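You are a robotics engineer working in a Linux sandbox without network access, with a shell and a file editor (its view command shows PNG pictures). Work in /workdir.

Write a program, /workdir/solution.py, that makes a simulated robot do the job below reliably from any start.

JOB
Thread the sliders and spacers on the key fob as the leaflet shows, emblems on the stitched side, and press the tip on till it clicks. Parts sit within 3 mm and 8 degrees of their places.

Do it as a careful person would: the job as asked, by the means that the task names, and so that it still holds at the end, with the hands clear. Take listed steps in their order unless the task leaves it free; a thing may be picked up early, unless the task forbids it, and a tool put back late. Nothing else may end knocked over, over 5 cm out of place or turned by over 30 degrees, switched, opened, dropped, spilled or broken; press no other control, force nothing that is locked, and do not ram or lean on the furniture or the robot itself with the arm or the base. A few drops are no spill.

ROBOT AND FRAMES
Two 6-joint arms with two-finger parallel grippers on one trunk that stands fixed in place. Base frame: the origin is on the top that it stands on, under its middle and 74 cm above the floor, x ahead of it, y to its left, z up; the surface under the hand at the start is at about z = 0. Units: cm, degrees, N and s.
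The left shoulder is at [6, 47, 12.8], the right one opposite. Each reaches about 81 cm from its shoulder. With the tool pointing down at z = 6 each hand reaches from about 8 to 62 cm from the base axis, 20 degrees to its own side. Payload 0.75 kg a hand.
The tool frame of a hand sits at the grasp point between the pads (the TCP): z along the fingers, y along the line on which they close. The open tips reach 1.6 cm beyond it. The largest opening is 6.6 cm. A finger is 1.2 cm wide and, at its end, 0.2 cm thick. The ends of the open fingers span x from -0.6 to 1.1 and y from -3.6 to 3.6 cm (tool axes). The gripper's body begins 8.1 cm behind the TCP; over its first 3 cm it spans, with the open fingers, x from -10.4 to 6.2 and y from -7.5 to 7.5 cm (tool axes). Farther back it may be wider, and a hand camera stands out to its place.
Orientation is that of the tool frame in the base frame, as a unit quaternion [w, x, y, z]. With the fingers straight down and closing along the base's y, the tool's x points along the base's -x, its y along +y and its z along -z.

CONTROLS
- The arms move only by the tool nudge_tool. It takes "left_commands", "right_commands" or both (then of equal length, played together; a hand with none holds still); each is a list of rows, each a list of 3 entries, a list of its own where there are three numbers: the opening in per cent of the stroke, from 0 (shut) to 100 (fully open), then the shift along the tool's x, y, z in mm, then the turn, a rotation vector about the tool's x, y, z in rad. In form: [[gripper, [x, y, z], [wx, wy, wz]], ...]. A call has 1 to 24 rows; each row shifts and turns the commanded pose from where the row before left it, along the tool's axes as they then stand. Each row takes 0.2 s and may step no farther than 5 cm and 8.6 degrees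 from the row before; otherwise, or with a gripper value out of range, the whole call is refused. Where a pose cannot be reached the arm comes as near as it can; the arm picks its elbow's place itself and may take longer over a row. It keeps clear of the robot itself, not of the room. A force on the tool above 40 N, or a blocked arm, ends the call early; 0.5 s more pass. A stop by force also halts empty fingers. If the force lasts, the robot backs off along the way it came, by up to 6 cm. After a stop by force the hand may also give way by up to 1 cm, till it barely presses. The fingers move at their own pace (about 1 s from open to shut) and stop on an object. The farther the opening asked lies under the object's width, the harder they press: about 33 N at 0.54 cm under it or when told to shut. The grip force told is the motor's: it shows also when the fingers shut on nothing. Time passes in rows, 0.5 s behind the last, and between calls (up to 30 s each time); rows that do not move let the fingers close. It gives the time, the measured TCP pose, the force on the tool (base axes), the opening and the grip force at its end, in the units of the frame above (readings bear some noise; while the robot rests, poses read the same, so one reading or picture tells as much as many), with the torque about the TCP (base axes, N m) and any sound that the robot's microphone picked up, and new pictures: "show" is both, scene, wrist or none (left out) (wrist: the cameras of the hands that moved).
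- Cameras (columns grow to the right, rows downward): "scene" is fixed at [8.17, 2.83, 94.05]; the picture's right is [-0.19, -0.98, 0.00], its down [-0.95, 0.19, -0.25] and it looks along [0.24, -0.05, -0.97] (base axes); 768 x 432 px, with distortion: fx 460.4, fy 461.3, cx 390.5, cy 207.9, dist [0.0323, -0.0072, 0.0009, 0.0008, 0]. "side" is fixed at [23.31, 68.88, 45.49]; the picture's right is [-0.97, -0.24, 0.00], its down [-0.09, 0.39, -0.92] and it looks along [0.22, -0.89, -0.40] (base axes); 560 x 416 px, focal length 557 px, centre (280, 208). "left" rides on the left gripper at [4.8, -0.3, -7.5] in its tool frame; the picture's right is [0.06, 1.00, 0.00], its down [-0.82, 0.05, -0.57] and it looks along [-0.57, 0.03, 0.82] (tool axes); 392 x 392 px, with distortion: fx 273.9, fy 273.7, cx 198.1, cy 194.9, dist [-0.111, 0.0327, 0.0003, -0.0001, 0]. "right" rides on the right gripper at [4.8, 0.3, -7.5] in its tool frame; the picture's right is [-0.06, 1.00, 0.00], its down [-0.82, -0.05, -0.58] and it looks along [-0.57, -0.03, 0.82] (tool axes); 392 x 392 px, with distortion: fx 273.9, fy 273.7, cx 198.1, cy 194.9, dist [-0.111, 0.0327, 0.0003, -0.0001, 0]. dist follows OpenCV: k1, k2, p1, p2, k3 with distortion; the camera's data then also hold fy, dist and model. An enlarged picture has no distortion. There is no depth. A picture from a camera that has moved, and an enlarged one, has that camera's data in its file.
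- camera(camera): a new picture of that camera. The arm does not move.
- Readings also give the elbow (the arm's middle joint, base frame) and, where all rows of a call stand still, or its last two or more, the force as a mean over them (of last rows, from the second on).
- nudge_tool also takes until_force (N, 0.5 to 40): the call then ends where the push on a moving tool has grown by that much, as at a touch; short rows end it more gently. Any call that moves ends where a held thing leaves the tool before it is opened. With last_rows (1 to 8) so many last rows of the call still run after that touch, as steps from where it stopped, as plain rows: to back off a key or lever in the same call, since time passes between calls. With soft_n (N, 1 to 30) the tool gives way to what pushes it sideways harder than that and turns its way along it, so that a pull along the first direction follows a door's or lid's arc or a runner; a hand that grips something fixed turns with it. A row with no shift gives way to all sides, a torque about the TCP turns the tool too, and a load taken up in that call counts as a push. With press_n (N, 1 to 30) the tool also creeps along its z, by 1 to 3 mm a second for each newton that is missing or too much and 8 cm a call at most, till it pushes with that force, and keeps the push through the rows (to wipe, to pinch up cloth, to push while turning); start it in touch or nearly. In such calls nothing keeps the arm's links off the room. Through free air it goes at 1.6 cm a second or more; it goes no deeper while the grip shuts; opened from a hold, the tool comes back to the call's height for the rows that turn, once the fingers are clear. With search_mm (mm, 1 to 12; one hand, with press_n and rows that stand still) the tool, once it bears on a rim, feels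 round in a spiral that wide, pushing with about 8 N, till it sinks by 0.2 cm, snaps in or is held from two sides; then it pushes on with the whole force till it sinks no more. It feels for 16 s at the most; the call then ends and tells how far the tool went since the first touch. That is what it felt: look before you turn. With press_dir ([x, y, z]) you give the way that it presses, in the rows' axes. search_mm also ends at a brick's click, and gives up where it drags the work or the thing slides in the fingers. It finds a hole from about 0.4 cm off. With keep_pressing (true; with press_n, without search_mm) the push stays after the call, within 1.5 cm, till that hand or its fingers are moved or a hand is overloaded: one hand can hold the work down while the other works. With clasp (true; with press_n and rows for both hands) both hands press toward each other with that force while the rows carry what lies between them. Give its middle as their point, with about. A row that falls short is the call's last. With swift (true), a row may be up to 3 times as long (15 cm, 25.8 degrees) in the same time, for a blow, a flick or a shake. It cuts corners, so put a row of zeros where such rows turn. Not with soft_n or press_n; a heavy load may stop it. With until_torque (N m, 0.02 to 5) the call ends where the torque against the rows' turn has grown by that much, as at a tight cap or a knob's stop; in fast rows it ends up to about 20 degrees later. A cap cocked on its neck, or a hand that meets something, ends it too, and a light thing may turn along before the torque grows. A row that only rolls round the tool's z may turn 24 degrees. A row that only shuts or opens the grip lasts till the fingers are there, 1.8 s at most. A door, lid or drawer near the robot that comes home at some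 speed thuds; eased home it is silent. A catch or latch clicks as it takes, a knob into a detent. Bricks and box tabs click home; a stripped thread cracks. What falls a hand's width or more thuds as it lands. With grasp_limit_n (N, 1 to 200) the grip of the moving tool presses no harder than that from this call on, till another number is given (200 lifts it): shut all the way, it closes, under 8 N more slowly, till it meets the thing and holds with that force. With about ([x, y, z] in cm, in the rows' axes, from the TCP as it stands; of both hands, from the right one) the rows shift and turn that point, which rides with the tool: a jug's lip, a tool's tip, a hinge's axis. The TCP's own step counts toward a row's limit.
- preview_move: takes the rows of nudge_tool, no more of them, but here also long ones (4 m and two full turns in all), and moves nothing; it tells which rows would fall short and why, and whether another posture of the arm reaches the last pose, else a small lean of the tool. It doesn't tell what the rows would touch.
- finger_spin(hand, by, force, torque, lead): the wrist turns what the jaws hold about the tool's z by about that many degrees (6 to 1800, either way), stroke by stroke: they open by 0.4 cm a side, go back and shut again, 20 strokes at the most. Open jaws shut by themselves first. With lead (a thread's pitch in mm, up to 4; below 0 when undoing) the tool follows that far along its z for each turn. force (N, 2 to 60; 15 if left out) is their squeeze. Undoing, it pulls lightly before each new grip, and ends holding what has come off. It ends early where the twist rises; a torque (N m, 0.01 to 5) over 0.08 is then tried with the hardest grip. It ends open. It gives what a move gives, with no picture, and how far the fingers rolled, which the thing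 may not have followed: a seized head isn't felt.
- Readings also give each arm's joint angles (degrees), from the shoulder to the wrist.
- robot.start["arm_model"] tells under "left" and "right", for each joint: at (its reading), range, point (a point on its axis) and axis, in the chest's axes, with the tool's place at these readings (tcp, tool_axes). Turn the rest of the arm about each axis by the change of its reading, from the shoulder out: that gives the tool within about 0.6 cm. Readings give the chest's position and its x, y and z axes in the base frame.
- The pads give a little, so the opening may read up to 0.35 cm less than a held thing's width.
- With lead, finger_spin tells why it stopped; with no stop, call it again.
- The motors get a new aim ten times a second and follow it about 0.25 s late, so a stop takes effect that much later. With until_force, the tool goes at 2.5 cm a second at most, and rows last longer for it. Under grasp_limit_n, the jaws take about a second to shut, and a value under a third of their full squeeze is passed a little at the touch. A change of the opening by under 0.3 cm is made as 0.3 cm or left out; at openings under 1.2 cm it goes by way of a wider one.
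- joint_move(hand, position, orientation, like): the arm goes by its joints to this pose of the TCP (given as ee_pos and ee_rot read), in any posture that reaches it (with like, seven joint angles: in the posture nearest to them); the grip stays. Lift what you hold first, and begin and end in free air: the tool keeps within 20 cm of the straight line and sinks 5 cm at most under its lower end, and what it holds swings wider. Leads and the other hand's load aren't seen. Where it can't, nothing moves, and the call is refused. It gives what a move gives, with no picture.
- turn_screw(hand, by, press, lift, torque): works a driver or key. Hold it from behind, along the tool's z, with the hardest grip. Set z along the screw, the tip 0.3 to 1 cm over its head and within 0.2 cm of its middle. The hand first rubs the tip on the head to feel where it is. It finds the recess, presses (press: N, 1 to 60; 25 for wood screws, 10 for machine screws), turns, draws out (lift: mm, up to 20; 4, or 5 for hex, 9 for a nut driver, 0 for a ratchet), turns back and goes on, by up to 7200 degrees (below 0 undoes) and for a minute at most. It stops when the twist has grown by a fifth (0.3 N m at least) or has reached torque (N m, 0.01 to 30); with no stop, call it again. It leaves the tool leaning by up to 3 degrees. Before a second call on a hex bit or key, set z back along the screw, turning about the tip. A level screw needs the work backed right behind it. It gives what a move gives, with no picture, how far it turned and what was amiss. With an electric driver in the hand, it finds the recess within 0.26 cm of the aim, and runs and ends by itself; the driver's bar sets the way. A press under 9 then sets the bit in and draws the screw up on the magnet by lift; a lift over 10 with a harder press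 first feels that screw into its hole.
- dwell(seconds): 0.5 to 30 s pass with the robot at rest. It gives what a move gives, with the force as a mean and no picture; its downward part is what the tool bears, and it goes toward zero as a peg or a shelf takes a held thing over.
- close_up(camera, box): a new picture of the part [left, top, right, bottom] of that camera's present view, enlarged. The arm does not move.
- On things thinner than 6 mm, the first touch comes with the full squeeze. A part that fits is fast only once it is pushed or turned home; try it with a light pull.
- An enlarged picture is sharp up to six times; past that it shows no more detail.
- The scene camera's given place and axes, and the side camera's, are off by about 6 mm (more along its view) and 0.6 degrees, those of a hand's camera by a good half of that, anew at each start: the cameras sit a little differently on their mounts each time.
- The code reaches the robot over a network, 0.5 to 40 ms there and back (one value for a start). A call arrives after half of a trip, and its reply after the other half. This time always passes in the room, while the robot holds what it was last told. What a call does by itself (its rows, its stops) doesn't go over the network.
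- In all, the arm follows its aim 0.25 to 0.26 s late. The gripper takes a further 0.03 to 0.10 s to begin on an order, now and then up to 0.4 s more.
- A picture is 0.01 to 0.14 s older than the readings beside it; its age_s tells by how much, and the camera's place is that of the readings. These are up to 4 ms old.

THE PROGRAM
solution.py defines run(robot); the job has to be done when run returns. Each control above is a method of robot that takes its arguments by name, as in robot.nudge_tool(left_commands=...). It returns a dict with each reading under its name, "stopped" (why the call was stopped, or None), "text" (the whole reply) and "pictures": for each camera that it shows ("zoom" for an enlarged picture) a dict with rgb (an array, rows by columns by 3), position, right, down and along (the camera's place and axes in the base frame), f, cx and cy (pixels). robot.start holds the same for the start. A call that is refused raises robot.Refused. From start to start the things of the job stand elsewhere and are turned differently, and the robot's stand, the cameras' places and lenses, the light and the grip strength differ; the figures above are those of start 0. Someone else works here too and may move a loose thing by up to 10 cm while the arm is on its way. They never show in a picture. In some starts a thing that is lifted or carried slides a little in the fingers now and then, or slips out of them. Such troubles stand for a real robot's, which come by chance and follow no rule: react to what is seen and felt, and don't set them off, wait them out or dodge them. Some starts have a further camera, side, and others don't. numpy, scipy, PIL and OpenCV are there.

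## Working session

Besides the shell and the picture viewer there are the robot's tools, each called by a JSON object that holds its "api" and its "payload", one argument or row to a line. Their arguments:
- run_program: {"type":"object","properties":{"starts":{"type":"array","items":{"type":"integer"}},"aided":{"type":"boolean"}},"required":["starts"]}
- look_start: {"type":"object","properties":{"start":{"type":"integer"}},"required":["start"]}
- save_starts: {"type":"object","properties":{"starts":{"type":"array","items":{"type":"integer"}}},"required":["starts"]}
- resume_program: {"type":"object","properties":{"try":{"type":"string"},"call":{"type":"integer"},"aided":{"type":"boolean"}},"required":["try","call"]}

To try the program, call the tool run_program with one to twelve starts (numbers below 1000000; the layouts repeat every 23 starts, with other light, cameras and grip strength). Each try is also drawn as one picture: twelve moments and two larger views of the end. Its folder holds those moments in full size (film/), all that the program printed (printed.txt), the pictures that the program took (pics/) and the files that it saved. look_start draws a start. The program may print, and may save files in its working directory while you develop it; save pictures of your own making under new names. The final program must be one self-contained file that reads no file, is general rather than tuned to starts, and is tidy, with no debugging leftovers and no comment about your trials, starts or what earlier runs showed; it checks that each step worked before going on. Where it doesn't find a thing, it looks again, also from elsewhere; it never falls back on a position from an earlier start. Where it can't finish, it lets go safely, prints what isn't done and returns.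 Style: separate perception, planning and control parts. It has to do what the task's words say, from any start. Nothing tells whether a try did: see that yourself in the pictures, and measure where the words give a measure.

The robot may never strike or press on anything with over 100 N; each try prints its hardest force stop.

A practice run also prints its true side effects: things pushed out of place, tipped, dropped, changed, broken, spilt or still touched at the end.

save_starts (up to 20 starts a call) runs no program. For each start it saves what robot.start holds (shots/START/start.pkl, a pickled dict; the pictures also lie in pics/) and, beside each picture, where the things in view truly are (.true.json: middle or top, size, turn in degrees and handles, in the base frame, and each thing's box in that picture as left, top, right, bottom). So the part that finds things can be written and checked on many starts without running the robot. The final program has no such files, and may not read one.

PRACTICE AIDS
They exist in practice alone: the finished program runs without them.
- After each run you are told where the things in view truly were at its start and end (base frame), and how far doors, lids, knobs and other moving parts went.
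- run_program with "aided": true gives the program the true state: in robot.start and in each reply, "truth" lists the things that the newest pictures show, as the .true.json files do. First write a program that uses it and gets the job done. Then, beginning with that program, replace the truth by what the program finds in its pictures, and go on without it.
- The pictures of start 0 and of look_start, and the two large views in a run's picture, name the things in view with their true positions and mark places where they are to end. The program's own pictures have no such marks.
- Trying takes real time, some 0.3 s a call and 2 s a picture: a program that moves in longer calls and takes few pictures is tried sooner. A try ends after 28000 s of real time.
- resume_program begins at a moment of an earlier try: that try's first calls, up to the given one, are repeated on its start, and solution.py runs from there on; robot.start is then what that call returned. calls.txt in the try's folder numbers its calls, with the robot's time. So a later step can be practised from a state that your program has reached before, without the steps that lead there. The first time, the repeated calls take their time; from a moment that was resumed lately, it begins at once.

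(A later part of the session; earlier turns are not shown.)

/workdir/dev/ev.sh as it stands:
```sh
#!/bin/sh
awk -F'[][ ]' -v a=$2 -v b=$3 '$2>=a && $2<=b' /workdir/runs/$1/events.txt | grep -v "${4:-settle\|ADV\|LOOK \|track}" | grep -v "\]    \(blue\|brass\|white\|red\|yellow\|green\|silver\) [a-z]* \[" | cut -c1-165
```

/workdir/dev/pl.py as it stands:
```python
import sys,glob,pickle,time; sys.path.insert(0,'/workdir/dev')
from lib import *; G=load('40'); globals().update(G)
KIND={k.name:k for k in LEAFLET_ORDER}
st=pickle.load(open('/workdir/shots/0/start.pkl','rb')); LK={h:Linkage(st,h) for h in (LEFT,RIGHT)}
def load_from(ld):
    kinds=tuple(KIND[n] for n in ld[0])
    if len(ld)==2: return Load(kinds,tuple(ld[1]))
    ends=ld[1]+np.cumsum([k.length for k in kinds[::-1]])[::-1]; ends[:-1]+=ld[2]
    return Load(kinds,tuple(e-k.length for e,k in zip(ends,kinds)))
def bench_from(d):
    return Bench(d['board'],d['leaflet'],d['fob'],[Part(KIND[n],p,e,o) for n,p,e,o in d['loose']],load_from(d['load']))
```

```bash
cd /workdir && cat dev/tail.py | head -220; cat dev/show.py dev/sv.py
```

```text
# ---------------- dev logging
import pickle, traceback, time as _time, copy as _copy
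np.set_printoptions(precision=2, suppress=True, linewidth=200)
LOG = dict(moves=[], looks=[], events=[], fits=[])
_T = dict(t=0.0, job=None, calls=0)
def P(*a):
    s = ' '.join(str(x) for x in a); LOG['events'].append((_T['t'], len(LOG['looks']), s))
    with open('events.txt', 'a') as f: f.write(f"[{_T['t']:.0f} L{len(LOG['looks'])} c{_T['calls']}] {s}\n")
class Spy:
    def __init__(s, r): s.r = r; s.start = r.start; s.Refused = r.Refused; s.truth = r.start.get('truth')
    def __getattr__(s, n):
        f = getattr(s.r, n)
        def g(**k):
            r = f(**k); _T['calls'] += 1
            if 'time' in r: _T['t'] = r['time']; s.last = r
            if r.get('truth'): s.truth = r['truth']
            if r.get('stopped'): P('STOPPED', r['stopped'])
            if 'time' in r:
                for l in r['text'].split('\n'):
                    if any(w in l for w in ('click', 'thud', 'sound', 'heard', 'short', 'crack', 'clear')): P('TEXT', l[:200])
            return r
        return g
def _wrap(cls, name, before=None, after=None):
    f = getattr(cls, name) if isinstance(cls, type) else cls[name]
    def g(*a, **k):
        c = before(*a, **k) if before else None
        r = f(*a, **k)
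        if after: after(r, c, *a, **k)
        return r
    if isinstance(cls, type): setattr(cls, name, g)
    else: cls[name] = g
def _tw(t): return f"{t[:3]} {(t[3:]/DEG).round(1)}"
def _send0(s, aims, **k): return s.joints, s.linkage.joints(s.aim), s.sag.copy()
def _send1(r, c, s, aims, **k):
    L = s.drive.robot.last
    LOG['moves'].append(dict(h=s.name, t=_T['t'], q0=c[0], a0=c[1], s0=c[2], path=np.array(aims), q1=s.joints, a1=s.linkage.joints(s.aim), F=L[s.name+'_force'], op=s.opening, ff=L[s.name+'_finger_force'], tag=_T.get('tag')))
_wrap(Arm, 'send', _send0, _send1)
def _settle1(r, n, s, pose, weights=FINE, tries=3):
    if weights is not ROUGH: P('   settle', s.name[0], len(LOG['moves']) - n, 'tries', -s.arm.miss(s.calibration.reading_for(pose)))
_wrap(Hand, 'settle', lambda *a, **k: len(LOG['moves']), _settle1)
def _look1(v, c, s, *a, **k):
    LOG['looks'].append(dict(h=s.name, view=View(v.rgb, v.pose, v.focal, v.centre), reading=s.arm.reading, mount=s.mount, op=s.arm.opening, truth=s.robot.truth, bench=_copy.deepcopy(_dump_bench()), draw=[], tag=_T.get('tag'), held=s.held and s.held.pose, strap=_T['job'].threader and _T['job'].threader.fob.pose, kind=s.part and s.part.kind.name, other=(_T['job'].other(s).pose, _T['job'].other(s).arm.opening), cal=(s.calibration.state.copy(), s.calibration.spread.copy())))
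_wrap(Hand, 'look', None, _look1)
def _dump_bench():
    b = _T['job'].bench
    return dict(board=b.board, leaflet=b.leaflet, fob=b.fob, loose=[(p.kind.name, p.pose, p.evidence, p.doubt) for p in b.loose], load=([k.name for k in b.load.kinds], b.load.starts))
def _note(view, edges, found, covers):
    l = outline(view, edges, found.pose, covers); LOG['looks'][-1]['draw'].append((l.pixels[l.weights > .2], found.share))
def _track1(r, c, view, shape, belief, covers):
    _note(view, shape.fine, r, covers); LOG['looks'][-1].setdefault('fits', []).append((r.pose, r.information, r.share, belief.pose, belief.spread))
    P('   track', round(r.share, 2), 'len', round(r.length, 1), _tw(twist_between(np.eye(4), inverse(belief.pose) @ r.pose)), 'chi', round(belief.surprise(r), 1))
_wrap(globals(), 'track', None, _track1)
def _ff(r, c, view, op): _note(view, finger_shape(op).fine, r, ()); P('fingers', round(r.share, 2), r.pose[:3, 3])
_wrap(globals(), 'find_fingers', None, _ff)
def _fa(r, c, view, bench, covers): _note(view, bench.shape().fine, r, covers); P('bench from above', round(r.share, 2), _tw(twist_between(bench.fob, r.pose)))
_wrap(globals(), 'find_bench', None, _fa)
def _sight(r, c, view, bench, spot, reach, kinds, covers, doubt, grey, expected=None):
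    if expected is None: return
    for k, s in r.items():
        _note(view, k.model.fine, Fit(s.part.pose, 0, s.share), covers)
        P('   sight', k.name, 'merit', round(s.merit, 1), 'share', round(s.share, 2), _tw(twist_between(expected, k.alike(s.part.pose, expected))), 'reach', round(reach, 1))
_wrap(globals(), 'sight', None, _sight)
_wrap(globals(), 'emblem_evidence', None, lambda r, c, v, k, *a: k.figure is not None and P('   emblem', round(r, 2)))
def _learn1(r, c, s, found, believed, spread):
    P('   learn', 'lr'[int(s.linkage.shoulder[1] < 0)], 'moved hand', _tw(s.error(s.reading) - c), 'thing', _tw(twist_between(believed, r)), 'err', _tw(s.error(s.reading)))
_wrap(Calibration, 'learn', lambda s, *a: s.error(s.reading), _learn1)
def _tag(n):
    def b(s, *a, **k):
        _T['tag'] = n; x = []
        for q in a:
            if isinstance(q, Move): x += [q.part.kind.name, q.grasp.hand, f'{lean_of(q.grasp.pose)/DEG:.0f}>{lean_of(q.release)/DEG:.0f}', q.part.place, q.rest[:3, 3]]
            if isinstance(q, Grasp): x += [q.hand, f'lean {lean_of(q.pose)/DEG:.0f} open {q.opening:.1f} cost {q.cost:.1f}']
            if isinstance(q, Part): x += [q.kind.name, q.place]
            if isinstance(q, Hand): x += [q.name]
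        if n == 'free_fob' and not s.threader: return
        P(n.upper(), *x)
    return b
for _n in ('survey', 'calibrate', 'approach', 'take', 'lay_out', 'hold_fob', 'free_fob', 'thread', 'move_fob', 'search_parts', 'search_fob', 'inspect', 'set_down'):
    if _n != 'park': _wrap(Job, _n, _tag(_n))
def _survey1(r, c, s):
    P('  load', len(s.bench.load.kinds), 'fob', s.bench.fob[:3, 3], round(heading(s.bench.fob[:3, 0]) / DEG, 1), 'board', s.bench.board[:3, 3])
    for p in s.bench.loose: P('  ', p.kind.name, p.place, 'up', p.pose[2, :3].round(1), 'ev', round(p.evidence, 2))
_wrap(Job, 'survey', None, _survey1)
def _rel(s):
    R = s.fob.pose[:3, :3].T
    return f"{_tw(twist_between(np.eye(4), inverse(s.fob.pose) @ s.right.pose @ s.mouth))} F {(R @ s.right.arm.force).round(0)} Fl {(R @ s.left.arm.force).round(0)}"
_wrap(Threader, 'look', None, lambda r, c, s, *a: P('  LOOK', _rel(s), 'fob z', round(s.fob.pose[2, 3], 2), 'tilt', (s.fob.pose[2, :2] / DEG).round(1), 'sd', np.sqrt(np.diag(s.fob.spread))[:3]))
_wrap(Threader, 'advance', lambda s, *a: s.left.pose[:3, 3], lambda r, c, s, depth, aside=(0, 0): P('  ADV', depth, np.round(aside, 2), '->', _rel(s), 'left moved', s.fob.pose[:3, :3].T @ (s.left.pose[:3, 3] - c)))
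_wrap(Threader, 'back_off', lambda s: P('  BACK OFF'))
_wrap(Threader, 'check', lambda s, l: (_T.update(tag='check'), P('  CHECK', np.array(l.starts))), lambda r, c, s, l: P('  CHECKED', np.array(s.bench.load.starts), 'fob z', round(s.fob.pose[2, 3], 2)))
def _ml(r, c, view, kinds, pose, covers, reach):
    j = judge(view, r[0].fob.fine, r[1], covers); P('   load', len(r[0].kinds), 'of', len(kinds), np.array(r[0].starts), 'share', round(j.share, 2), 'slid', round((inverse(pose) @ r[1])[0, 3], 2))
_wrap(globals(), 'read_load', None, _ml)
def _ov(v, c, s, b): LOG.setdefault('surveys', []).append(dict(view=(cv2.imencode('.png', v.rgb)[1], v.pose, v.focal, v.centre), bench=_copy.deepcopy(_dump_bench()), t=_T['t'], truth=s.robot.truth))
_wrap(Overhead, 'survey', None, _ov)
_wrap(globals(), 'find_fob', None, lambda r, c, *a: P('   find fob', round(r.share, 2)))
def _both(r, c, s, aims, **k):
    if len(aims) == 2:
        th = _T['job'].threader; R = th.fob.pose[:3, :3].T
        P('  PRESS', _rel(th), 'left pad', R @ transform(th.left.pose, PAD), 'aim off', *[R @ (a.aim[:3, 3] - a.reading[:3, 3]) for a in s.arms.values()])
_wrap(Drive, 'send', None, _both)
_wrap(Hand, 'close', None, lambda r, c, s, w, *a, **k: P('   close', round(w, 2), s.arm.opening, s.robot.last[s.name + '_finger_force']))
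QUICK = 0
_F = Counter()
if QUICK == 1:
    _fp, _fb, _cal, _thr, _trv, _ent = find_parts, find_fob, Job.calibrate, Job.thread, Job.travel, Threader.slide_on
    def find_parts(*a):
        r = _fp(*a); _F['fp'] += 1
        if _F['fp'] == 1: P('FAULT hide parts'); r = [p for i, p in enumerate(r) if i not in (1, 4)]
        return r
    def find_fob(*a):
        r = _fb(*a); _F['fb'] += 1
        if _F['fb'] == 1: P('FAULT hide fob'); r.share = 0.2
        return r
    def _calibrate(s, hand):
        _cal(s, hand); _F['cal' + hand.name] += 1
        if hand.name == RIGHT and _F['cal' + hand.name] == 1: P('FAULT calibration'); hand.calibration.state[:3] += (1.6, -1.2, 0.3)
    Job.calibrate = _calibrate
    def _thread(s):
        _F['thr'] += 1; h = s.hands[RIGHT]
        if _F['thr'] in (2, 8):
            P('FAULT drop part'); h.arm.set_grip(3.2); h.arm.set_grip(0)
        if _F['thr'] == 5:
            P('FAULT drop fob'); l = s.hands[LEFT]; l.arm.set_grip(3.2); l.arm.set_grip(0)
        if _F['thr'] == 11:
            P('FAULT drop part before strap'); s.travel(h, s.threader.tool(-0.3)); h.arm.set_grip(3.2); h.arm.set_grip(0)
        _thr(s)
    Job.thread = _thread
_print = print
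def print(*a): P('PRINT', *a); _print(f'[{_T["t"]:.0f}]', *a)
def run(robot):
    robot = Spy(robot); t0 = _time.time()
    job = _T['job'] = Job(robot)
    try: job.run()
    except Exception: P(traceback.format_exc()); print(traceback.format_exc()[-400:])
    print('threaded', len(job.bench.load.kinds), 'sim', _T['t'], 'cpu', round(_time.process_time()), 'real', round(_time.time() - t0), 'looks', len(LOG['looks']), 'calls', _T['calls'])
    for l in LOG['looks']: v = l['view']; l['view'] = (v.rgb, v.pose, v.focal, v.centre)
    pickle.dump(LOG, open('log.pkl', 'wb'))
import sys,pickle,glob,cv2,numpy as np
sys.path.insert(0,'/workdir'); from tools import montage
def log(run): return pickle.load(open(glob.glob(f'/workdir/runs/{run}*/log.pkl')[0] if '_' not in run else f'/workdir/runs/{run}/log.pkl','rb'))
def pic(l,i,px=392,over=True):
    im=l['view'][0][...,::-1].astype(np.float32)/255; im=np.ascontiguousarray((np.clip(im/np.percentile(im,99.7),0,1)**.75*255).astype(np.uint8))
    k=px/im.shape[0]; im=cv2.resize(im,None,fx=k,fy=k,interpolation=cv2.INTER_CUBIC if k>1 else cv2.INTER_AREA)
    if over:
      for (p,s),c in zip(l['draw'],[(0,255,0),(0,255,255),(255,0,255),(255,255,0)]*3):
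        for q in p[::2]: cv2.circle(im,(int(round((q[0]+.5)*k-.5)),int(round((q[1]+.5)*k-.5))),0 if px<500 else 1,c,-1)
    cv2.putText(im,f"{i} {l['h'][0]} {l['tag']} "+' '.join(f'{s:.2f}' for p,s in l['draw']),(2,12),0,.42,(255,255,0),1); return im
def scatter(series,xr,yr,size=(420,380),title='',diag=False):
    im=np.full((size[1],size[0],3),255,np.uint8)
    f=lambda x,y:(int((x-xr[0])/(xr[1]-xr[0])*size[0]),int((yr[1]-y)/(yr[1]-yr[0])*size[1]))
    def tick(r): s=10**np.floor(np.log10((r[1]-r[0])/4)); s*=(1 if (r[1]-r[0])/s<12 else 2 if (r[1]-r[0])/s<24 else 5); return np.arange(np.ceil(r[0]/s),r[1]/s)*s
    for x in tick(xr): cv2.line(im,f(x,yr[0]),f(x,yr[1]),(150,)*3 if abs(x)<1e-9 else (230,)*3); cv2.putText(im,f'{x:.3g}',(f(x,0)[0],size[1]-3),0,.33,(0,0,0))
    for y in tick(yr): cv2.line(im,f(xr[0],y),f(xr[1],y),(150,)*3 if abs(y)<1e-9 else (230,)*3); cv2.putText(im,f'{y:.3g}',(2,f(0,y)[1]),0,.33,(0,0,0))
    if diag: cv2.line(im,f(xr[0],xr[0]),f(xr[1],xr[1]),(150,)*3)
    for pts,c in series:
        for x,y in pts: cv2.circle(im,f(np.clip(x,*xr),np.clip(y,*yr)),2,c,-1)
    cv2.putText(im,title,(30,14),0,.45,(0,0,0)); cv2.rectangle(im,(0,0),size,(0,0,0)); return im
if __name__=='__main__':
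    L=log(sys.argv[1])['looks']; idx=[]
    for a in sys.argv[2].split(','):
        idx+=list(range(int(a.split('-')[0]),int(a.split('-')[1])+1)) if '-' in a else [int(a)]
    px=int(sys.argv[3]) if len(sys.argv)>3 else 300
    montage([pic(L[i-1],i,px,len(sys.argv)<5) for i in idx if i<=len(L)],'/workdir/v/a.png',max(1,min(len(idx),1300//px)))
from pl import *
sys.path.insert(0,'/workdir'); from tools import montage
def survey(run,i=None,t=None):
    S=pickle.load(open(f'/workdir/runs/{run}/log.pkl','rb'))['surveys']
    s=S[i] if t is None else min(S,key=lambda s:abs(s['t']-t))
    v=s['view']; return View(cv2.imdecode(v[0],1),*v[1:]),bench_from(s['bench']),s
if __name__=='__main__':
    ims=[]
    for a in sys.argv[1:]:
        run,t=a.split(':')[:2]; v,b,s=survey(run,t=float(t))
        c=transform(b.fob,8*X) if a.count(':')==1 else np.r_[[float(x) for x in a.split(':')[2].split(',')],1.5]
        ims.append(draw(G,v,[],c,11,640,text=a))
    montage(ims,'/workdir/v/a.png',2)
```

```bash
cd /workdir && dev/ev.sh 023_start322 640 935 "settle\|LOOK " | cut -c1-200 | head -150
```

```text
[640 L88 c459]    close 2.3 2.24 21.2
[641 L88 c460] THREAD
[646 L89 c464]    track 0.9 len 12.4 [-0.09 -0.01  0.09] [ 0.7 -1.7 -0.6] chi 1.0
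[646 L89 c464]    track 0.92 len 28.7 [-0.03 -0.08  0.03] [0.3 0.2 0. ] chi 0.1
[651 L89 c466]   ADV -1.9 [0.   0.02] -> [-1.93  0.01  0.02] [0.2 0.2 0.1] F [-4.  7. -0.] Fl [-0.  0. -1.] left moved [0.   0.   0.01]
[652 L89 c467]   ADV -1.45 [0.   0.02] -> [-1.47  0.04 -0.03] [0.2 0.1 0.5] F [-5.  6.  2.] Fl [ 0. -1. -1.] left moved [0. 0. 0.]
[652 L90 c468]    track 0.9 len 12.4 [-0.03 -0.    0.02] [ 0.  -0.1 -0.4] chi 0.1
[652 L90 c468]    track 0.92 len 30.7 [-0.01 -0.01 -0.02] [ 0.2 -0.2  0. ] chi 0.3
[655 L90 c469]   ADV -0.85 [0.   0.02] -> [-0.87  0.13 -0.02] [0.3 0.1 0.4] F [-5.  6.  1.] Fl [-1. -0. -1.] left moved [0. 0. 0.]
[656 L90 c470]   ADV -0.3 [0.   0.02] -> [-0.31  0.01 -0.  ] [0.4 0.1 0.3] F [-6.  7.  1.] Fl [-0.  0. -1.] left moved [-0.   -0.   -0.01]
[656 L91 c471]    track 0.91 len 12.4 [-0.02  0.    0.01] [ 0.  -0.  -0.3] chi 0.1
[656 L91 c471]    track 0.91 len 26.9 [-0.05  0.01 -0.04] [ 0.2 -0.2  0. ] chi 1.2
[660 L91 c472]   ADV 0.15 [0.   0.02] -> [0.14 0.02 0.09] [0.3 0.2 0.3] F [-5.  6.  1.] Fl [ 0.  0. -0.] left moved [0. 0. 0.]
[661 L91 c473]   ADV 0.75 [0.   0.01] -> [ 0.73 -0.02 -0.01] [0.3 0.2 0.3] F [-6.  6.  1.] Fl [-1.  1. -0.] left moved [ 0.01 -0.01 -0.  ]
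[661 L92 c474]    track 0.91 len 12.4 [-0.02  0.    0.01] [ 0.  -0.1 -0.2] chi 0.1
[661 L92 c474]    track 0.9 len 23.1 [-0.03 -0.   -0.04] [ 0.2 -0.3  0. ] chi 0.6
[665 L92 c475]   ADV 2.65 [-0.02  0.03] -> [ 2.52  0.02 -0.  ] [ 0.4  0.5 -0.1] F [-7.  6.  1.] Fl [ 1. -1.  0.] left moved [ 0.02 -0.06  0.01]
[666 L92 c476]   ADV 2.65 [ 0.02 -0.  ] -> [2.63 0.02 0.01] [ 0.4  0.5 -0.1] F [-7.  7.  0.] Fl [0. 0. 0.] left moved [0. 0. 0.]
[669 L92 c478]   CHECK [3.43 2.63 1.23]
[669 L93 c479]    track 0.87 len 54.5 [ 0.05  0.07 -0.01] [ 0.1  0.2 -0.3] chi 0.4
[669 L93 c479]    load 3 of 3 [3.5 2.7 1.2] share 0.89 slid 0.0
[669 L93 c479]    track 0.89 len 54.3 [-0.01  0.01  0.03] [ 0.4  0.3 -0. ] chi 0.4
[669 L93 c479]   CHECKED [3.5 2.7 1.2] fob z 4.03
[669 L93 c479] APPROACH right lean 28 open 3.7 cost 0.2 brass spacer [ 33.6  -22.84   1.95]
[679 L94 c482]    sight brass spacer merit 0.7 share 0.48 [ 0.73 -0.79 -0.42] [-4.1 -0.   2.6] reach 1.4
[679 L95 c483]    sight brass spacer merit 14.1 share 0.97 [ 1.67 -1.14 -0.02] [-0.5  0.2  0.2] reach 2.0
[679 L95 c483]    learn r moved hand [ 0.   -0.    0.02] [0.1 0.1 0. ] thing [ 0.01  0.   -0.  ] [-0.  -0.  -0.7] err [ 2.3  -1.1   0.12] [ 1.9 -1.   1.5]
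[679 L95 c483] APPROACH right lean 28 open 3.7 cost 0.2 brass spacer [ 35.27 -23.97   1.95]
[689 L96 c488]    sight brass spacer merit 11.1 share 0.97 [ 0.41 -0.07  0.1 ] [-0.1 -1.7 -0.4] reach 1.4
[689 L96 c488]    learn r moved hand [-0.26  0.04 -0.14] [-0.   0.6  0.1] thing [ 0.07 -0.02  0.  ] [ 0.  -0.  -0.5] err [ 1.76 -1.02 -0.1 ] [1.2 0.8 2.3]
[689 L96 c488] TAKE right lean 28 open 3.7 cost 0.2 brass spacer [ 35.33 -23.98   1.95]
[692 L96 c491]    close 2.3 2.25 20.6
[694 L96 c492] FAULT drop fob
[696 L96 c494] THREAD
[705 L97 c499]    track 0.97 len 7.8 [ 0.09 -0.03  0.06] [ 0.4  0.1 -0.3] chi 0.8
[705 L97 c499]   BACK OFF
[706 L97 c500] PRINT Looking again, as the fob is no longer held.
[706 L97 c500] SURVEY
[706 L97 c500] SET_DOWN right
[721 L97 c509] FREE_FOB
[733 L97 c531]    find fob 0.92
[733 L97 c531]    load 3 of 3 [3.5 2.7 1.2] share 0.92 slid 0.0
[733 L97 c531]   load 3 fob [ 33.1  -16.4    1.94] 89.3 board [36.18 -8.78  0.66]
[733 L97 c531] LAY_OUT red slider right -0>-0 [ 45.98 -11.69   1.95] [ 27.44 -17.77   1.95]
[733 L97 c531] APPROACH right lean -0 open 2.8 cost 0.0 red slider [ 45.98 -11.69   1.95]
[757 L98 c534]    sight red slider merit 1.2 share 0.51 [ 1.44 -0.96 -0.39] [-0.5  1.3 89.6] reach 1.4
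[757 L99 c535]    sight red slider merit 8.5 share 0.96 [ 1.84 -1.18  0.04] [-1.   0.8 -0.9] reach 2.0
[757 L99 c535]    emblem 0.57
[757 L99 c535]    learn r moved hand [-0.   -0.   -0.01] [ 0.1 -0.   0. ] thing [0.01 0.01 0.  ] [-0.   0.   0.4] err [ 2.18 -1.07  0.11] [ 1.8 -0.4  2.2]
[757 L99 c535] HOLD_FOB
[768 L100 c541]    track 0.86 len 47.8 [ 0.03  0.05 -0.01] [ 0.5 -0.5  0. ] chi 0.5
[768 L100 c541]    learn l moved hand [ 0.02  0.01 -0.05] [-0.2 -0.2  0. ] thing [-0.02 -0.01 -0.02] [0.1 0.  0. ] err [ 0.29 -0.2  -0.56] [ 0.1 -2.2 -3.4]
[773 L101 c543]    track 0.85 len 42.4 [0.11 0.   0.02] [ 0.1 -0.3  0.2] chi 0.3
[773 L101 c543]    learn l moved hand [ 0.03 -0.05 -0.06] [-0.1 -0.  -0.1] thing [ 0.01  0.03 -0.01] [0.1 0.  0.2] err [ 0.27 -0.26 -0.54] [-0.1 -2.2 -3.5]
[778 L101 c545]    close 2.2 2.22 20.8
[781 L102 c549]    track 0.83 len 35.7 [ 0.01 -0.01  0.02] [0.1 0.1 0. ] chi 0.0
[781 L102 c549] APPROACH right lean 28 open 3.7 cost 0.2 brass spacer [ 33.51 -22.69   1.95]
[794 L103 c553]    sight brass spacer merit 0.9 share 0.45 [ 1.   -0.8  -0.01] [-0.1  0.5  0.1] reach 1.4
[794 L104 c554]    sight brass spacer merit 12.6 share 0.95 [ 1.61 -1.09 -0.02] [-0.2  0.9  0.4] reach 2.0
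[794 L104 c554]    learn r moved hand [ 0.   -0.    0.02] [0.1 0.  0. ] thing [ 0.01  0.   -0.  ] [-0.  -0.  -0.6] err [ 2.27 -1.07  0.11] [ 2.  -1.   1.4]
[794 L104 c554] APPROACH right lean 28 open 3.7 cost 0.2 brass spacer [ 35.13 -23.78   1.95]
[804 L105 c559]    sight brass spacer merit 11.4 share 0.97 [ 0.33 -0.14  0.02] [ 0.3 -1.  -0.2] reach 1.4
[804 L105 c559]    learn r moved hand [-0.2   0.09 -0.07] [0.  0.3 0.1] thing [ 0.06 -0.03  0.  ] [ 0.  -0.  -0.4] err [ 1.71 -0.97 -0.1 ] [1.2 0.9 2.4]
[804 L105 c559] TAKE right lean 28 open 3.7 cost 0.2 brass spacer [ 35.19 -23.81   1.95]
[807 L105 c562]    close 2.3 2.25 21.4
[809 L105 c563] THREAD
[816 L106 c567]    track 0.96 len 7.7 [ 0.07 -0.02  0.03] [ 0.5  0.5 -0.2] chi 0.5
[816 L106 c567]    track 0.58 len 22.4 [-0.06 -1.24  0.45] [ 0.5 -1.4 -1.9] chi 18.0
[816 L106 c567]    track 0.69 len 21.2 [ 0.24 -1.84 -0.34] [ 0.7 -0.1 -1.4] chi 10.2
[827 L106 c569]   ADV -1.9 [0.   0.02] -> [-2.05 -0.16  0.01] [ 0.1 -0.3 -0.4] F [-6.  4.  1.] Fl [-0.  1. -2.] left moved [0. 0. 0.]
[828 L106 c570]   ADV -1.45 [0.   0.02] -> [-1.42 -0.13  0.02] [-0.1 -0.3 -0.4] F [-6.  6.  2.] Fl [-0. -0. -2.] left moved [0. 0. 0.]
[828 L107 c571]    track 0.92 len 7.5 [ 0.01 -0.01 -0.  ] [0.1 0.2 0. ] chi 0.0
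[828 L107 c571]    track 0.61 len 34.2 [-0.17 -0.03  0.05] [0.4 0.  0.2] chi 0.8
[828 L107 c571]    track 0.64 len 34.5 [-0.1  -0.05  0.02] [ 0.8 -0.   1.4] chi 0.6
[837 L107 c572]   ADV -0.85 [0.   0.02] -> [-1.22 -0.11 -0.07] [-0.6 -0.1 -2.3] F [-8.  6.  2.] Fl [ 1.  0. -1.] left moved [ 0.08 -0.1   0.  ]
[838 L107 c573]   ADV -0.3 [0.   0.02] -> [-1.23 -0.04 -0.11] [-0.3  0.5 -3. ] F [-12.   5.  -0.] Fl [ 3. -1. -1.] left moved [ 0.26 -0.39 -0.03]
[838 L108 c574]    track 0.93 len 7.6 [ 0.01 -0.   -0.01] [0.1 0.1 0. ] chi 0.0
[838 L108 c574]    track 0.65 len 35.1 [-0.02  0.04 -0.07] [-0.1 -0.2  0. ] chi 1.7
[838 L108 c574]    track 0.66 len 34.9 [-0.07  0.04 -0.05] [ 0.2 -0.2  0. ] chi 0.0
[847 L108 c575]   ADV 0.15 [0.   0.02] -> [-1.14  0.07 -0.09] [-0.2  1.6 -4.1] F [-18.   7.   1.] Fl [ 7. -0.  0.] left moved [ 0.51 -0.6  -0.08]
[849 L108 c576]   ADV 0.75 [0.   0.01] -> [-1.13  0.43 -0.15] [-0.2  2.4 -6.2] F [-23.   7.  -0.] Fl [11. -3. -1.] left moved [ 0.73 -1.04 -0.12]
[849 L109 c577]    track 0.95 len 7.8 [-0.02 -0.   -0.01] [-0.2  0.1  0.3] chi 0.3
[849 L109 c577]    track 0.66 len 28.3 [-0.24  0.   -0.13] [0.3 0.2 0.4] chi 5.6
[849 L109 c577]    track 0.65 len 34.6 [-0.7   0.3   0.11] [-1.2  0.2 -2.8] chi 3.6
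[849 L109 c577]   BACK OFF
[856 L110 c579]    track 0.95 len 7.8 [-0.  0. -0.] [ 0.  -0.1  0.1] chi 0.0
[856 L110 c579]    track 0.61 len 21.5 [ 0.03 -0.43  0.17] [-0.5  0.2  0.1] chi 9.4
[856 L110 c579]    track 0.65 len 21.3 [-0.03 -0.48  0.21] [-2.1  0.8  0.3] chi 1.5
[864 L110 c581]   ADV -1.9 [0.   0.02] -> [-2.1   0.31  0.04] [-0.3  0.3  0.7] F [ 0. -2. -3.] Fl [-0. -0. -2.] left moved [0. 0. 0.]
[865 L110 c582]   ADV -1.45 [0.   0.02] -> [-1.59  0.04  0.41] [-0.7  0.1  0.6] F [-6.  6.  1.] Fl [ 0. -1. -3.] left moved [0.01 0.01 0.  ]
[865 L111 c583]    track 0.95 len 7.6 [-0.01 -0.    0.  ] [-0.1  0.   0.3] chi 0.1
[865 L111 c583]    track 0.5 len 34.0 [ 0.38 -0.03 -0.08] [-0.9  0.2  0.3] chi 4.0
[865 L111 c583]    track 0.63 len 34.5 [ 1.1  -0.17 -0.29] [-0.4  0.5  2.8] chi 4.4
[874 L111 c584]   ADV -0.85 [0.   0.02] -> [-0.86  0.07  0.02] [-0.2 -0.3 -1.9] F [-6.  7.  2.] Fl [ 0. -0. -0.] left moved [0.   0.04 0.  ]
[875 L111 c585]   ADV -0.3 [0.   0.02] -> [-0.33  0.04 -0.07] [-0.2 -0.4 -1.9] F [-7.  6.  2.] Fl [-0. -0. -1.] left moved [0. 0. 0.]
[875 L112 c586]    track 0.96 len 7.6 [-0.01 -0.    0.01] [-0.1 -0.   0.2] chi 0.0
[875 L112 c586]    track 0.52 len 30.0 [-0.11  0.1   0.1 ] [-0.2  0.1 -0.2] chi 3.1
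[875 L112 c586]    track 0.59 len 30.6 [ 0.46  0.11 -0.58] [ 0.7 -1.8  0.9] chi 2.3
[875 L112 c586]   BACK OFF
[881 L113 c588]    track 0.94 len 7.7 [ 0. -0. -0.] [-0.1  0.   0.3] chi 0.0
[881 L113 c588]    track 0.58 len 36.8 [ 0.15  0.02 -0.02] [-0.2 -0.5 -0. ] chi 0.7
[881 L113 c588]    track 0.69 len 32.6 [ 1.38 -0.    0.32] [-0.3 -0.8  0.4] chi 5.1
[890 L113 c590]   ADV -1.9 [0.   0.12] -> [-1.88  0.13  0.06] [0.1 0.  0.3] F [-6.  7.  1.] Fl [ 0. -0. -1.] left moved [0. 0. 0.]
[891 L113 c591]   ADV -1.45 [0.   0.12] -> [-1.34  0.06  0.06] [0.1 0.  0.3] F [-6.  6.  2.] Fl [-1. -0. -1.] left moved [0. 0. 0.]
[891 L114 c592]    track 0.96 len 7.7 [-0.  0.  0.] [-0.1 -0.1  0.2] chi 0.0
[891 L114 c592]    track 0.61 len 32.6 [ 0.14  0.04 -0.18] [-0.1 -0.  -0.1] chi 5.1
[891 L114 c592]    track 0.61 len 34.5 [ 0.2   0.05 -0.28] [ 0.2 -2.3 -0.4] chi 1.5
[898 L114 c593]   ADV -0.85 [0.   0.12] -> [-0.97 -0.04  0.2 ] [-0.   2.2  0.8] F [-7.  6.  4.] Fl [ 0. -0. -1.] left moved [-0.01  0.01 -0.  ]
[899 L114 c594]   ADV -0.3 [0.   0.12] -> [-0.26 -0.06  0.15] [0.  2.2 0.8] F [-6.  6.  2.] Fl [ 0. -0. -2.] left moved [ 0.01  0.   -0.01]
[899 L115 c595]    track 0.95 len 7.7 [-0.02 -0.    0.01] [-0.  -0.3  0.2] chi 0.0
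[899 L115 c595]    track 0.59 len 29.4 [-0.13  0.03 -0.15] [0.2 0.2 0.1] chi 9.9
[899 L115 c595]    track 0.81 len 31.7 [-0.18  0.09 -0.51] [-0.5 -6.1 -0.9] chi 8.9
[899 L115 c595]   BACK OFF
[908 L116 c597]    track 0.95 len 8.1 [-0.01  0.   -0.  ] [-0.  -0.   0.2] chi 0.0
[908 L116 c597]    track 0.71 len 41.3 [ 0.05  0.01 -0.12] [ 0.1 -1.2 -0.3] chi 2.3
[912 L116 c599]   ADV -1.9 [ 0.  -0.1] -> [-2.71 -0.08  0.01] [ 0.9  0.3 -1.2] F [-10.   8.  12.] Fl [ 3.  0. -1.] left moved [ 0.1  -0.16 -0.04]
[914 L116 c600]   ADV -1.45 [ 0.  -0.1] -> [-1.65 -0.01  0.06] [ 0.4  0.3 -1.6] F [-9.  5. 11.] Fl [ 3. -0. -1.] left moved [ 0.18 -0.27 -0.02]
[914 L117 c601]    track 0.95 len 7.7 [-0.01  0.    0.03] [ 0.1 -0.   0.2] chi 0.5
[914 L117 c601]    track 0.49 len 34.5 [ 0.13  0.03 -0.15] [ 0.5 -0.4 -0.1] chi 2.1
[914 L117 c601]    track 0.75 len 33.7 [ 0.01  0.06 -0.55] [ 0.5 -2.6 -0.5] chi 2.4
[922 L117 c602]   ADV -0.85 [ 0.  -0.1] -> [-0.73 -0.23  0.27] [-0.2  2.7 -1.4] F [-7.  5. 15.] Fl [ 3. -0. -1.] left moved [ 0.03 -0.01 -0.03]
[923 L117 c603]   ADV -0.3 [ 0.  -0.1] -> [-0.5  -0.23  0.08] [-0.4  2.6 -1.7] F [-11.   5.  19.] Fl [ 5. -1. -0.] left moved [ 0.03 -0.03 -0.05]
[923 L118 c604]    track 0.52 len 7.8 [-0.02 -0.    0.01] [ 0.  -0.3 -0. ] chi 0.0
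[923 L118 c604]    track 0.95 len 8.5 [-0.16  0.02  0.6 ] [ 1.  -2.3  0.2] chi 4.1
[923 L118 c604]    track 0.78 len 27.6 [ 0.01 -0.02  0.01] [0.3 0.  0. ] chi 0.2
[923 L118 c604]   BACK OFF
[927 L119 c606]    track 0.92 len 8.4 [-0.03 -0.    0.02] [ 0.5 -0.2  0.3] chi 0.1
[927 L119 c606]    track 0.79 len 30.1 [-0.04 -0.04  0.06] [ 0.2 -0.2  0.3] chi 0.6
[931 L119 c608]   ADV -1.9 [0.12 0.  ] -> [-1.85 -0.2   0.84] [-0.7 -2.2 -1.5] F [-8. 13. 36.] Fl [ 1. -1. -0.] left moved [ 0.07 -0.18  0.02]
[932 L119 c609] STOPPED stopped in row 2 (right hand): the force on the tool passed its limit at 40 N (the readings are from after the stop); the commanded pose is n
[932 L119 c609]   BACK OFF
[933 L119 c610] PRINT Looking again, as a move ended early (stopped in row 2 (right hand): the force on the tool passed its limit at 40 N (the readings are from afte
[933 L119 c610] SURVEY
[933 L119 c610] SET_DOWN right
```

```bash
cd /workdir && dev/ev.sh 023_start320 600 900 "settle\|LOOK \|ADV\|track" | cut -c1-220 | head -90; grep STOPPED runs/023_start320/events.txt | cut -c1-600
```

```text
[600 L73 c426]    sight brass spacer merit 9.4 share 0.87 [ 1.17 -0.99  0.03] [-0.3  1.  -1.7] reach 1.4
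[600 L73 c426]    learn r moved hand [ 0.   -0.   -0.02] [ 0. -0. -0.] thing [0.01 0.   0.  ] [-0.   0.   0.3] err [ 0.83 -1.35 -0.04] [-2.5 -1.7  1.8]
[600 L73 c426] APPROACH right lean 28 open 3.7 cost 0.1 brass spacer [29.44 -4.77  1.95]
[603 L74 c430]    sight brass spacer merit 12.6 share 0.98 [ 0.17 -0.17 -0.  ] [ 0.5 -0.   0.6] reach 1.4
[603 L74 c430]    learn r moved hand [-0.13  0.12  0.01] [0.2 0.  0.1] thing [ 0.04 -0.04  0.  ] [0.  0.  0.2] err [ 0.7  -1.24 -0.03] [-2.3 -1.6  1.9]
[603 L74 c430] TAKE right lean 28 open 3.7 cost 0.1 brass spacer [29.48 -4.81  1.95]
[607 L74 c433]    close 2.3 2.23 33.1
[608 L74 c434] THREAD
[642 L78 c451]   CHECK [4.45 3.65 2.25 1.2 ]
[642 L79 c452]    load 4 of 4 [4.45 3.65 2.25 1.2 ] share 0.89 slid 0.0
[642 L79 c452]   CHECKED [4.45 3.65 2.25 1.2 ] fob z 3.93
[642 L79 c452] APPROACH right lean 28 open 3.7 cost 0.2 red slider [35.47 -2.52  1.95]
[654 L80 c455]    sight red slider merit 14.2 share 0.91 [ 1.29 -1.21 -0.07] [ 0.4 -0.3 -0.5] reach 1.4
[654 L80 c455]    emblem 0.59
[654 L80 c455]    learn r moved hand [0.01 0.   0.07] [-0.   0.1  0. ] thing [-0.03  0.01 -0.  ] [-0. -0. -0.] err [ 0.86 -1.36  0.18] [-2.5 -1.7  1.5]
[654 L80 c455] APPROACH right lean 28 open 3.7 cost 0.2 red slider [36.75 -3.74  1.95]
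[656 L81 c459]    sight red slider merit 16.8 share 0.97 [ 0.    0.02 -0.04] [ 0.2 -1.   0.3] reach 1.4
[656 L81 c459]    emblem 0.59
[656 L81 c459]    learn r moved hand [ 0.01 -0.02  0.04] [0.  0.1 0. ] thing [-0.    0.01 -0.  ] [-0.  -0.  -0.1] err [ 0.87 -1.38  0.22] [-2.6 -1.5  1.6]
[656 L81 c459] TAKE right lean 28 open 3.7 cost 0.2 red slider [36.75 -3.73  1.95]
[660 L81 c463]    close 2.3 2.23 33.1
[662 L81 c464] THREAD
[692 L85 c481]   CHECK [5.64 4.84 3.44 2.64 1.24]
[692 L86 c482]    load 5 of 5 [5.65 4.85 3.45 2.65 1.25] share 0.9 slid 0.0
[692 L86 c482]   CHECKED [5.65 4.85 3.45 2.65 1.25] fob z 3.76
[692 L86 c482] APPROACH right lean 28 open 3.7 cost 0.1 brass spacer [22.43 -2.31  1.95]
[702 L87 c485]    sight brass spacer merit 8.5 share 0.86 [ 1.17 -0.98  0.04] [ 0.1 -0.4 -1.3] reach 1.4
[702 L88 c486]    sight brass spacer merit 12.5 share 0.97 [ 1.24 -1.15  0.09] [ 0.6 -0.1 -0.8] reach 2.0
[702 L88 c486]    learn r moved hand [ 0.   -0.   -0.03] [ 0.  0. -0.] thing [0.03 0.01 0.  ] [ 0.   0.  -0.5] err [ 0.86 -1.28  0.02] [-2.2 -1.8  1.9]
[702 L88 c486] FREE_FOB
[706 L88 c488] STOPPED stopped in row 12 (right hand): the arm was blocked; the commanded pose is now the measured one
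[706 L88 c488] PRINT Looking again, as a move ended early (stopped in row 12 (right hand): the arm was blocked; the commanded pose is now the measured one).
[706 L88 c488] SURVEY
[706 L88 c488] FREE_FOB
[709 L88 c490] SET_DOWN left
[725 L89 c514]    find fob 0.85
[725 L89 c514]    load 5 of 5 [5.85 5.05 3.65 2.8  1.35] share 0.92 slid -0.15
[725 L89 c514]   load 5 fob [29.46  2.39  1.95] 84.1 board [33.12  9.64  0.66]
[725 L89 c514] HOLD_FOB
[747 L90 c517]    learn l moved hand [ 0.01  0.03 -0.18] [-0.3 -0.  -0.1] thing [ 0.03 -0.02 -0.03] [ 0.2 -0.   0.2] err [-0.78 -0.13 -0.59] [ 0.1 -1.8 -3.1]
[751 L91 c519]    learn l moved hand [-0.   -0.04 -0.03] [-0.  -0.1 -0. ] thing [0.01 0.03 0.01] [-0.  0.  0.] err [-0.81 -0.17 -0.58] [ 0.1 -1.9 -3.2]
[756 L91 c521]    close 2.2 2.2 32.7
[758 L92 c524] APPROACH right lean 28 open 3.7 cost 0.1 brass spacer [22.44 -2.31  1.95]
[763 L92 c525] STOPPED stopped in row 5 (right hand): the arm was blocked (upper arm on something outside); the commanded pose is now the measured one
[763 L92 c525] PRINT Looking again, as a move ended early (stopped in row 5 (right hand): the arm was blocked (upper arm on something outside); the commanded pose is
[763 L92 c525] SURVEY
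[763 L92 c525] FREE_FOB
[765 L92 c527] SET_DOWN left
[779 L93 c550]    find fob 0.94
[779 L93 c550]    load 5 of 5 [5.8  5.   3.6  2.75 1.3 ] share 0.94 slid 0.05
[779 L93 c550]   load 5 fob [29.55  2.38  1.94] 84.1 board [33.12  9.64  0.65]
[779 L93 c550] HOLD_FOB
[796 L94 c553]    learn l moved hand [-0.08 -0.07  0.14] [ 0.5 -0.2  0. ] thing [0.02 0.04 0.05] [-0.2  0.1 -0.1] err [-0.86 -0.24 -0.34] [ 0.7 -2.  -3. ]
[800 L95 c555]    learn l moved hand [-0.02  0.06  0.1 ] [ 0.3 -0.1  0. ] thing [-0.   -0.03  0.03] [-0.2  0.  -0.1] err [-0.91 -0.18 -0.23] [ 1.1 -2.1 -3. ]
[804 L95 c557]    close 2.2 2.2 33.0
[806 L96 c560] APPROACH right lean 28 open 3.7 cost 0.1 brass spacer [22.44 -2.31  1.95]
[811 L96 c561] STOPPED stopped in row 6 (right hand): the arm was blocked; the commanded pose is now the measured one
[811 L96 c561] PRINT Looking again, as a move ended early (stopped in row 6 (right hand): the arm was blocked; the commanded pose is now the measured one).
[811 L96 c561] SURVEY
[811 L96 c561] FREE_FOB
[813 L96 c563] SET_DOWN left
[829 L97 c587]    find fob 0.94
[829 L97 c587]    load 5 of 5 [5.85 5.   3.6  2.75 1.3 ] share 0.95 slid 0.0
[829 L97 c587]   load 5 fob [29.55  2.27  1.99] 83.6 board [33.12  9.64  0.65]
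[829 L97 c587] CALIBRATE right
[846 L98 c590] bench from above 0.87 [ 1.07 -1.13  0.17] [-0.1  0.1 -0.9]
[846 L98 c590]    learn r moved hand [-1.08  1.11 -0.16] [ 0.1 -0.   0.9] thing [ 0.01 -0.01  0.  ] [ 0.  0. -0.] err [-0.23 -0.35 -0.38] [-2.6 -1.5  2.3]
[846 L98 c590] HOLD_FOB
[854 L98 c592] CALIBRATE left
[859 L99 c595] bench from above 0.89 [-0.04  0.03 -0.04] [ 0.4 -0.5 -0. ]
[859 L99 c595]    learn l moved hand [ 0.14  0.07 -0.03] [-0.4  0.4  0. ] thing [-0. -0.  0.] [ 0. -0.  0.] err [-0.44 -0.19 -0.08] [-0.1 -1.1 -2.8]
[871 L100 c599]    learn l moved hand [-0.2  -0.08 -0.09] [ 0.3 -0.7 -0.1] thing [0.01 0.01 0.01] [-0.   0.1  0. ] err [-0.87 -0.18 -0.31] [ 0.7 -2.1 -2.9]
[876 L101 c601]    learn l moved hand [0.01 0.02 0.02] [ 0.1 -0.1 -0. ] thing [ 0.   -0.01  0.  ] [-0.  0.  0.] err [-0.89 -0.16 -0.29] [ 0.7 -2.1 -3. ]
[881 L101 c603]    close 2.2 2.2 33.3
[883 L102 c606] APPROACH right lean 28 open 3.7 cost 0.1 brass spacer [22.44 -2.31  1.95]
[891 L103 c609]    sight brass spacer merit 12.4 share 0.97 [ 0.25 -0.12 -0.2 ] [ 0.2  0.2 -0. ] reach 1.4
[891 L103 c609]    learn r moved hand [-0.23  0.11  0.17] [ 0.2 -0.1  0.4] thing [ 0.01 -0.   -0.  ] [-0.  0.  0.] err [-0.42 -0.15  0.01] [-2.2 -1.8  3. ]
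[891 L103 c609] TAKE right lean 28 open 3.7 cost 0.1 brass spacer [22.45 -2.31  1.95]
[894 L103 c612]    close 2.3 2.23 32.8
[896 L103 c613] FAULT drop part
[898 L103 c615] THREAD
[706 L88 c488] STOPPED stopped in row 12 (right hand): the arm was blocked; the commanded pose is now the measured one
[763 L92 c525] STOPPED stopped in row 5 (right hand): the arm was blocked (upper arm on something outside); the commanded pose is now the measured one
[811 L96 c561] STOPPED stopped in row 6 (right hand): the arm was blocked; the commanded pose is now the measured one
```

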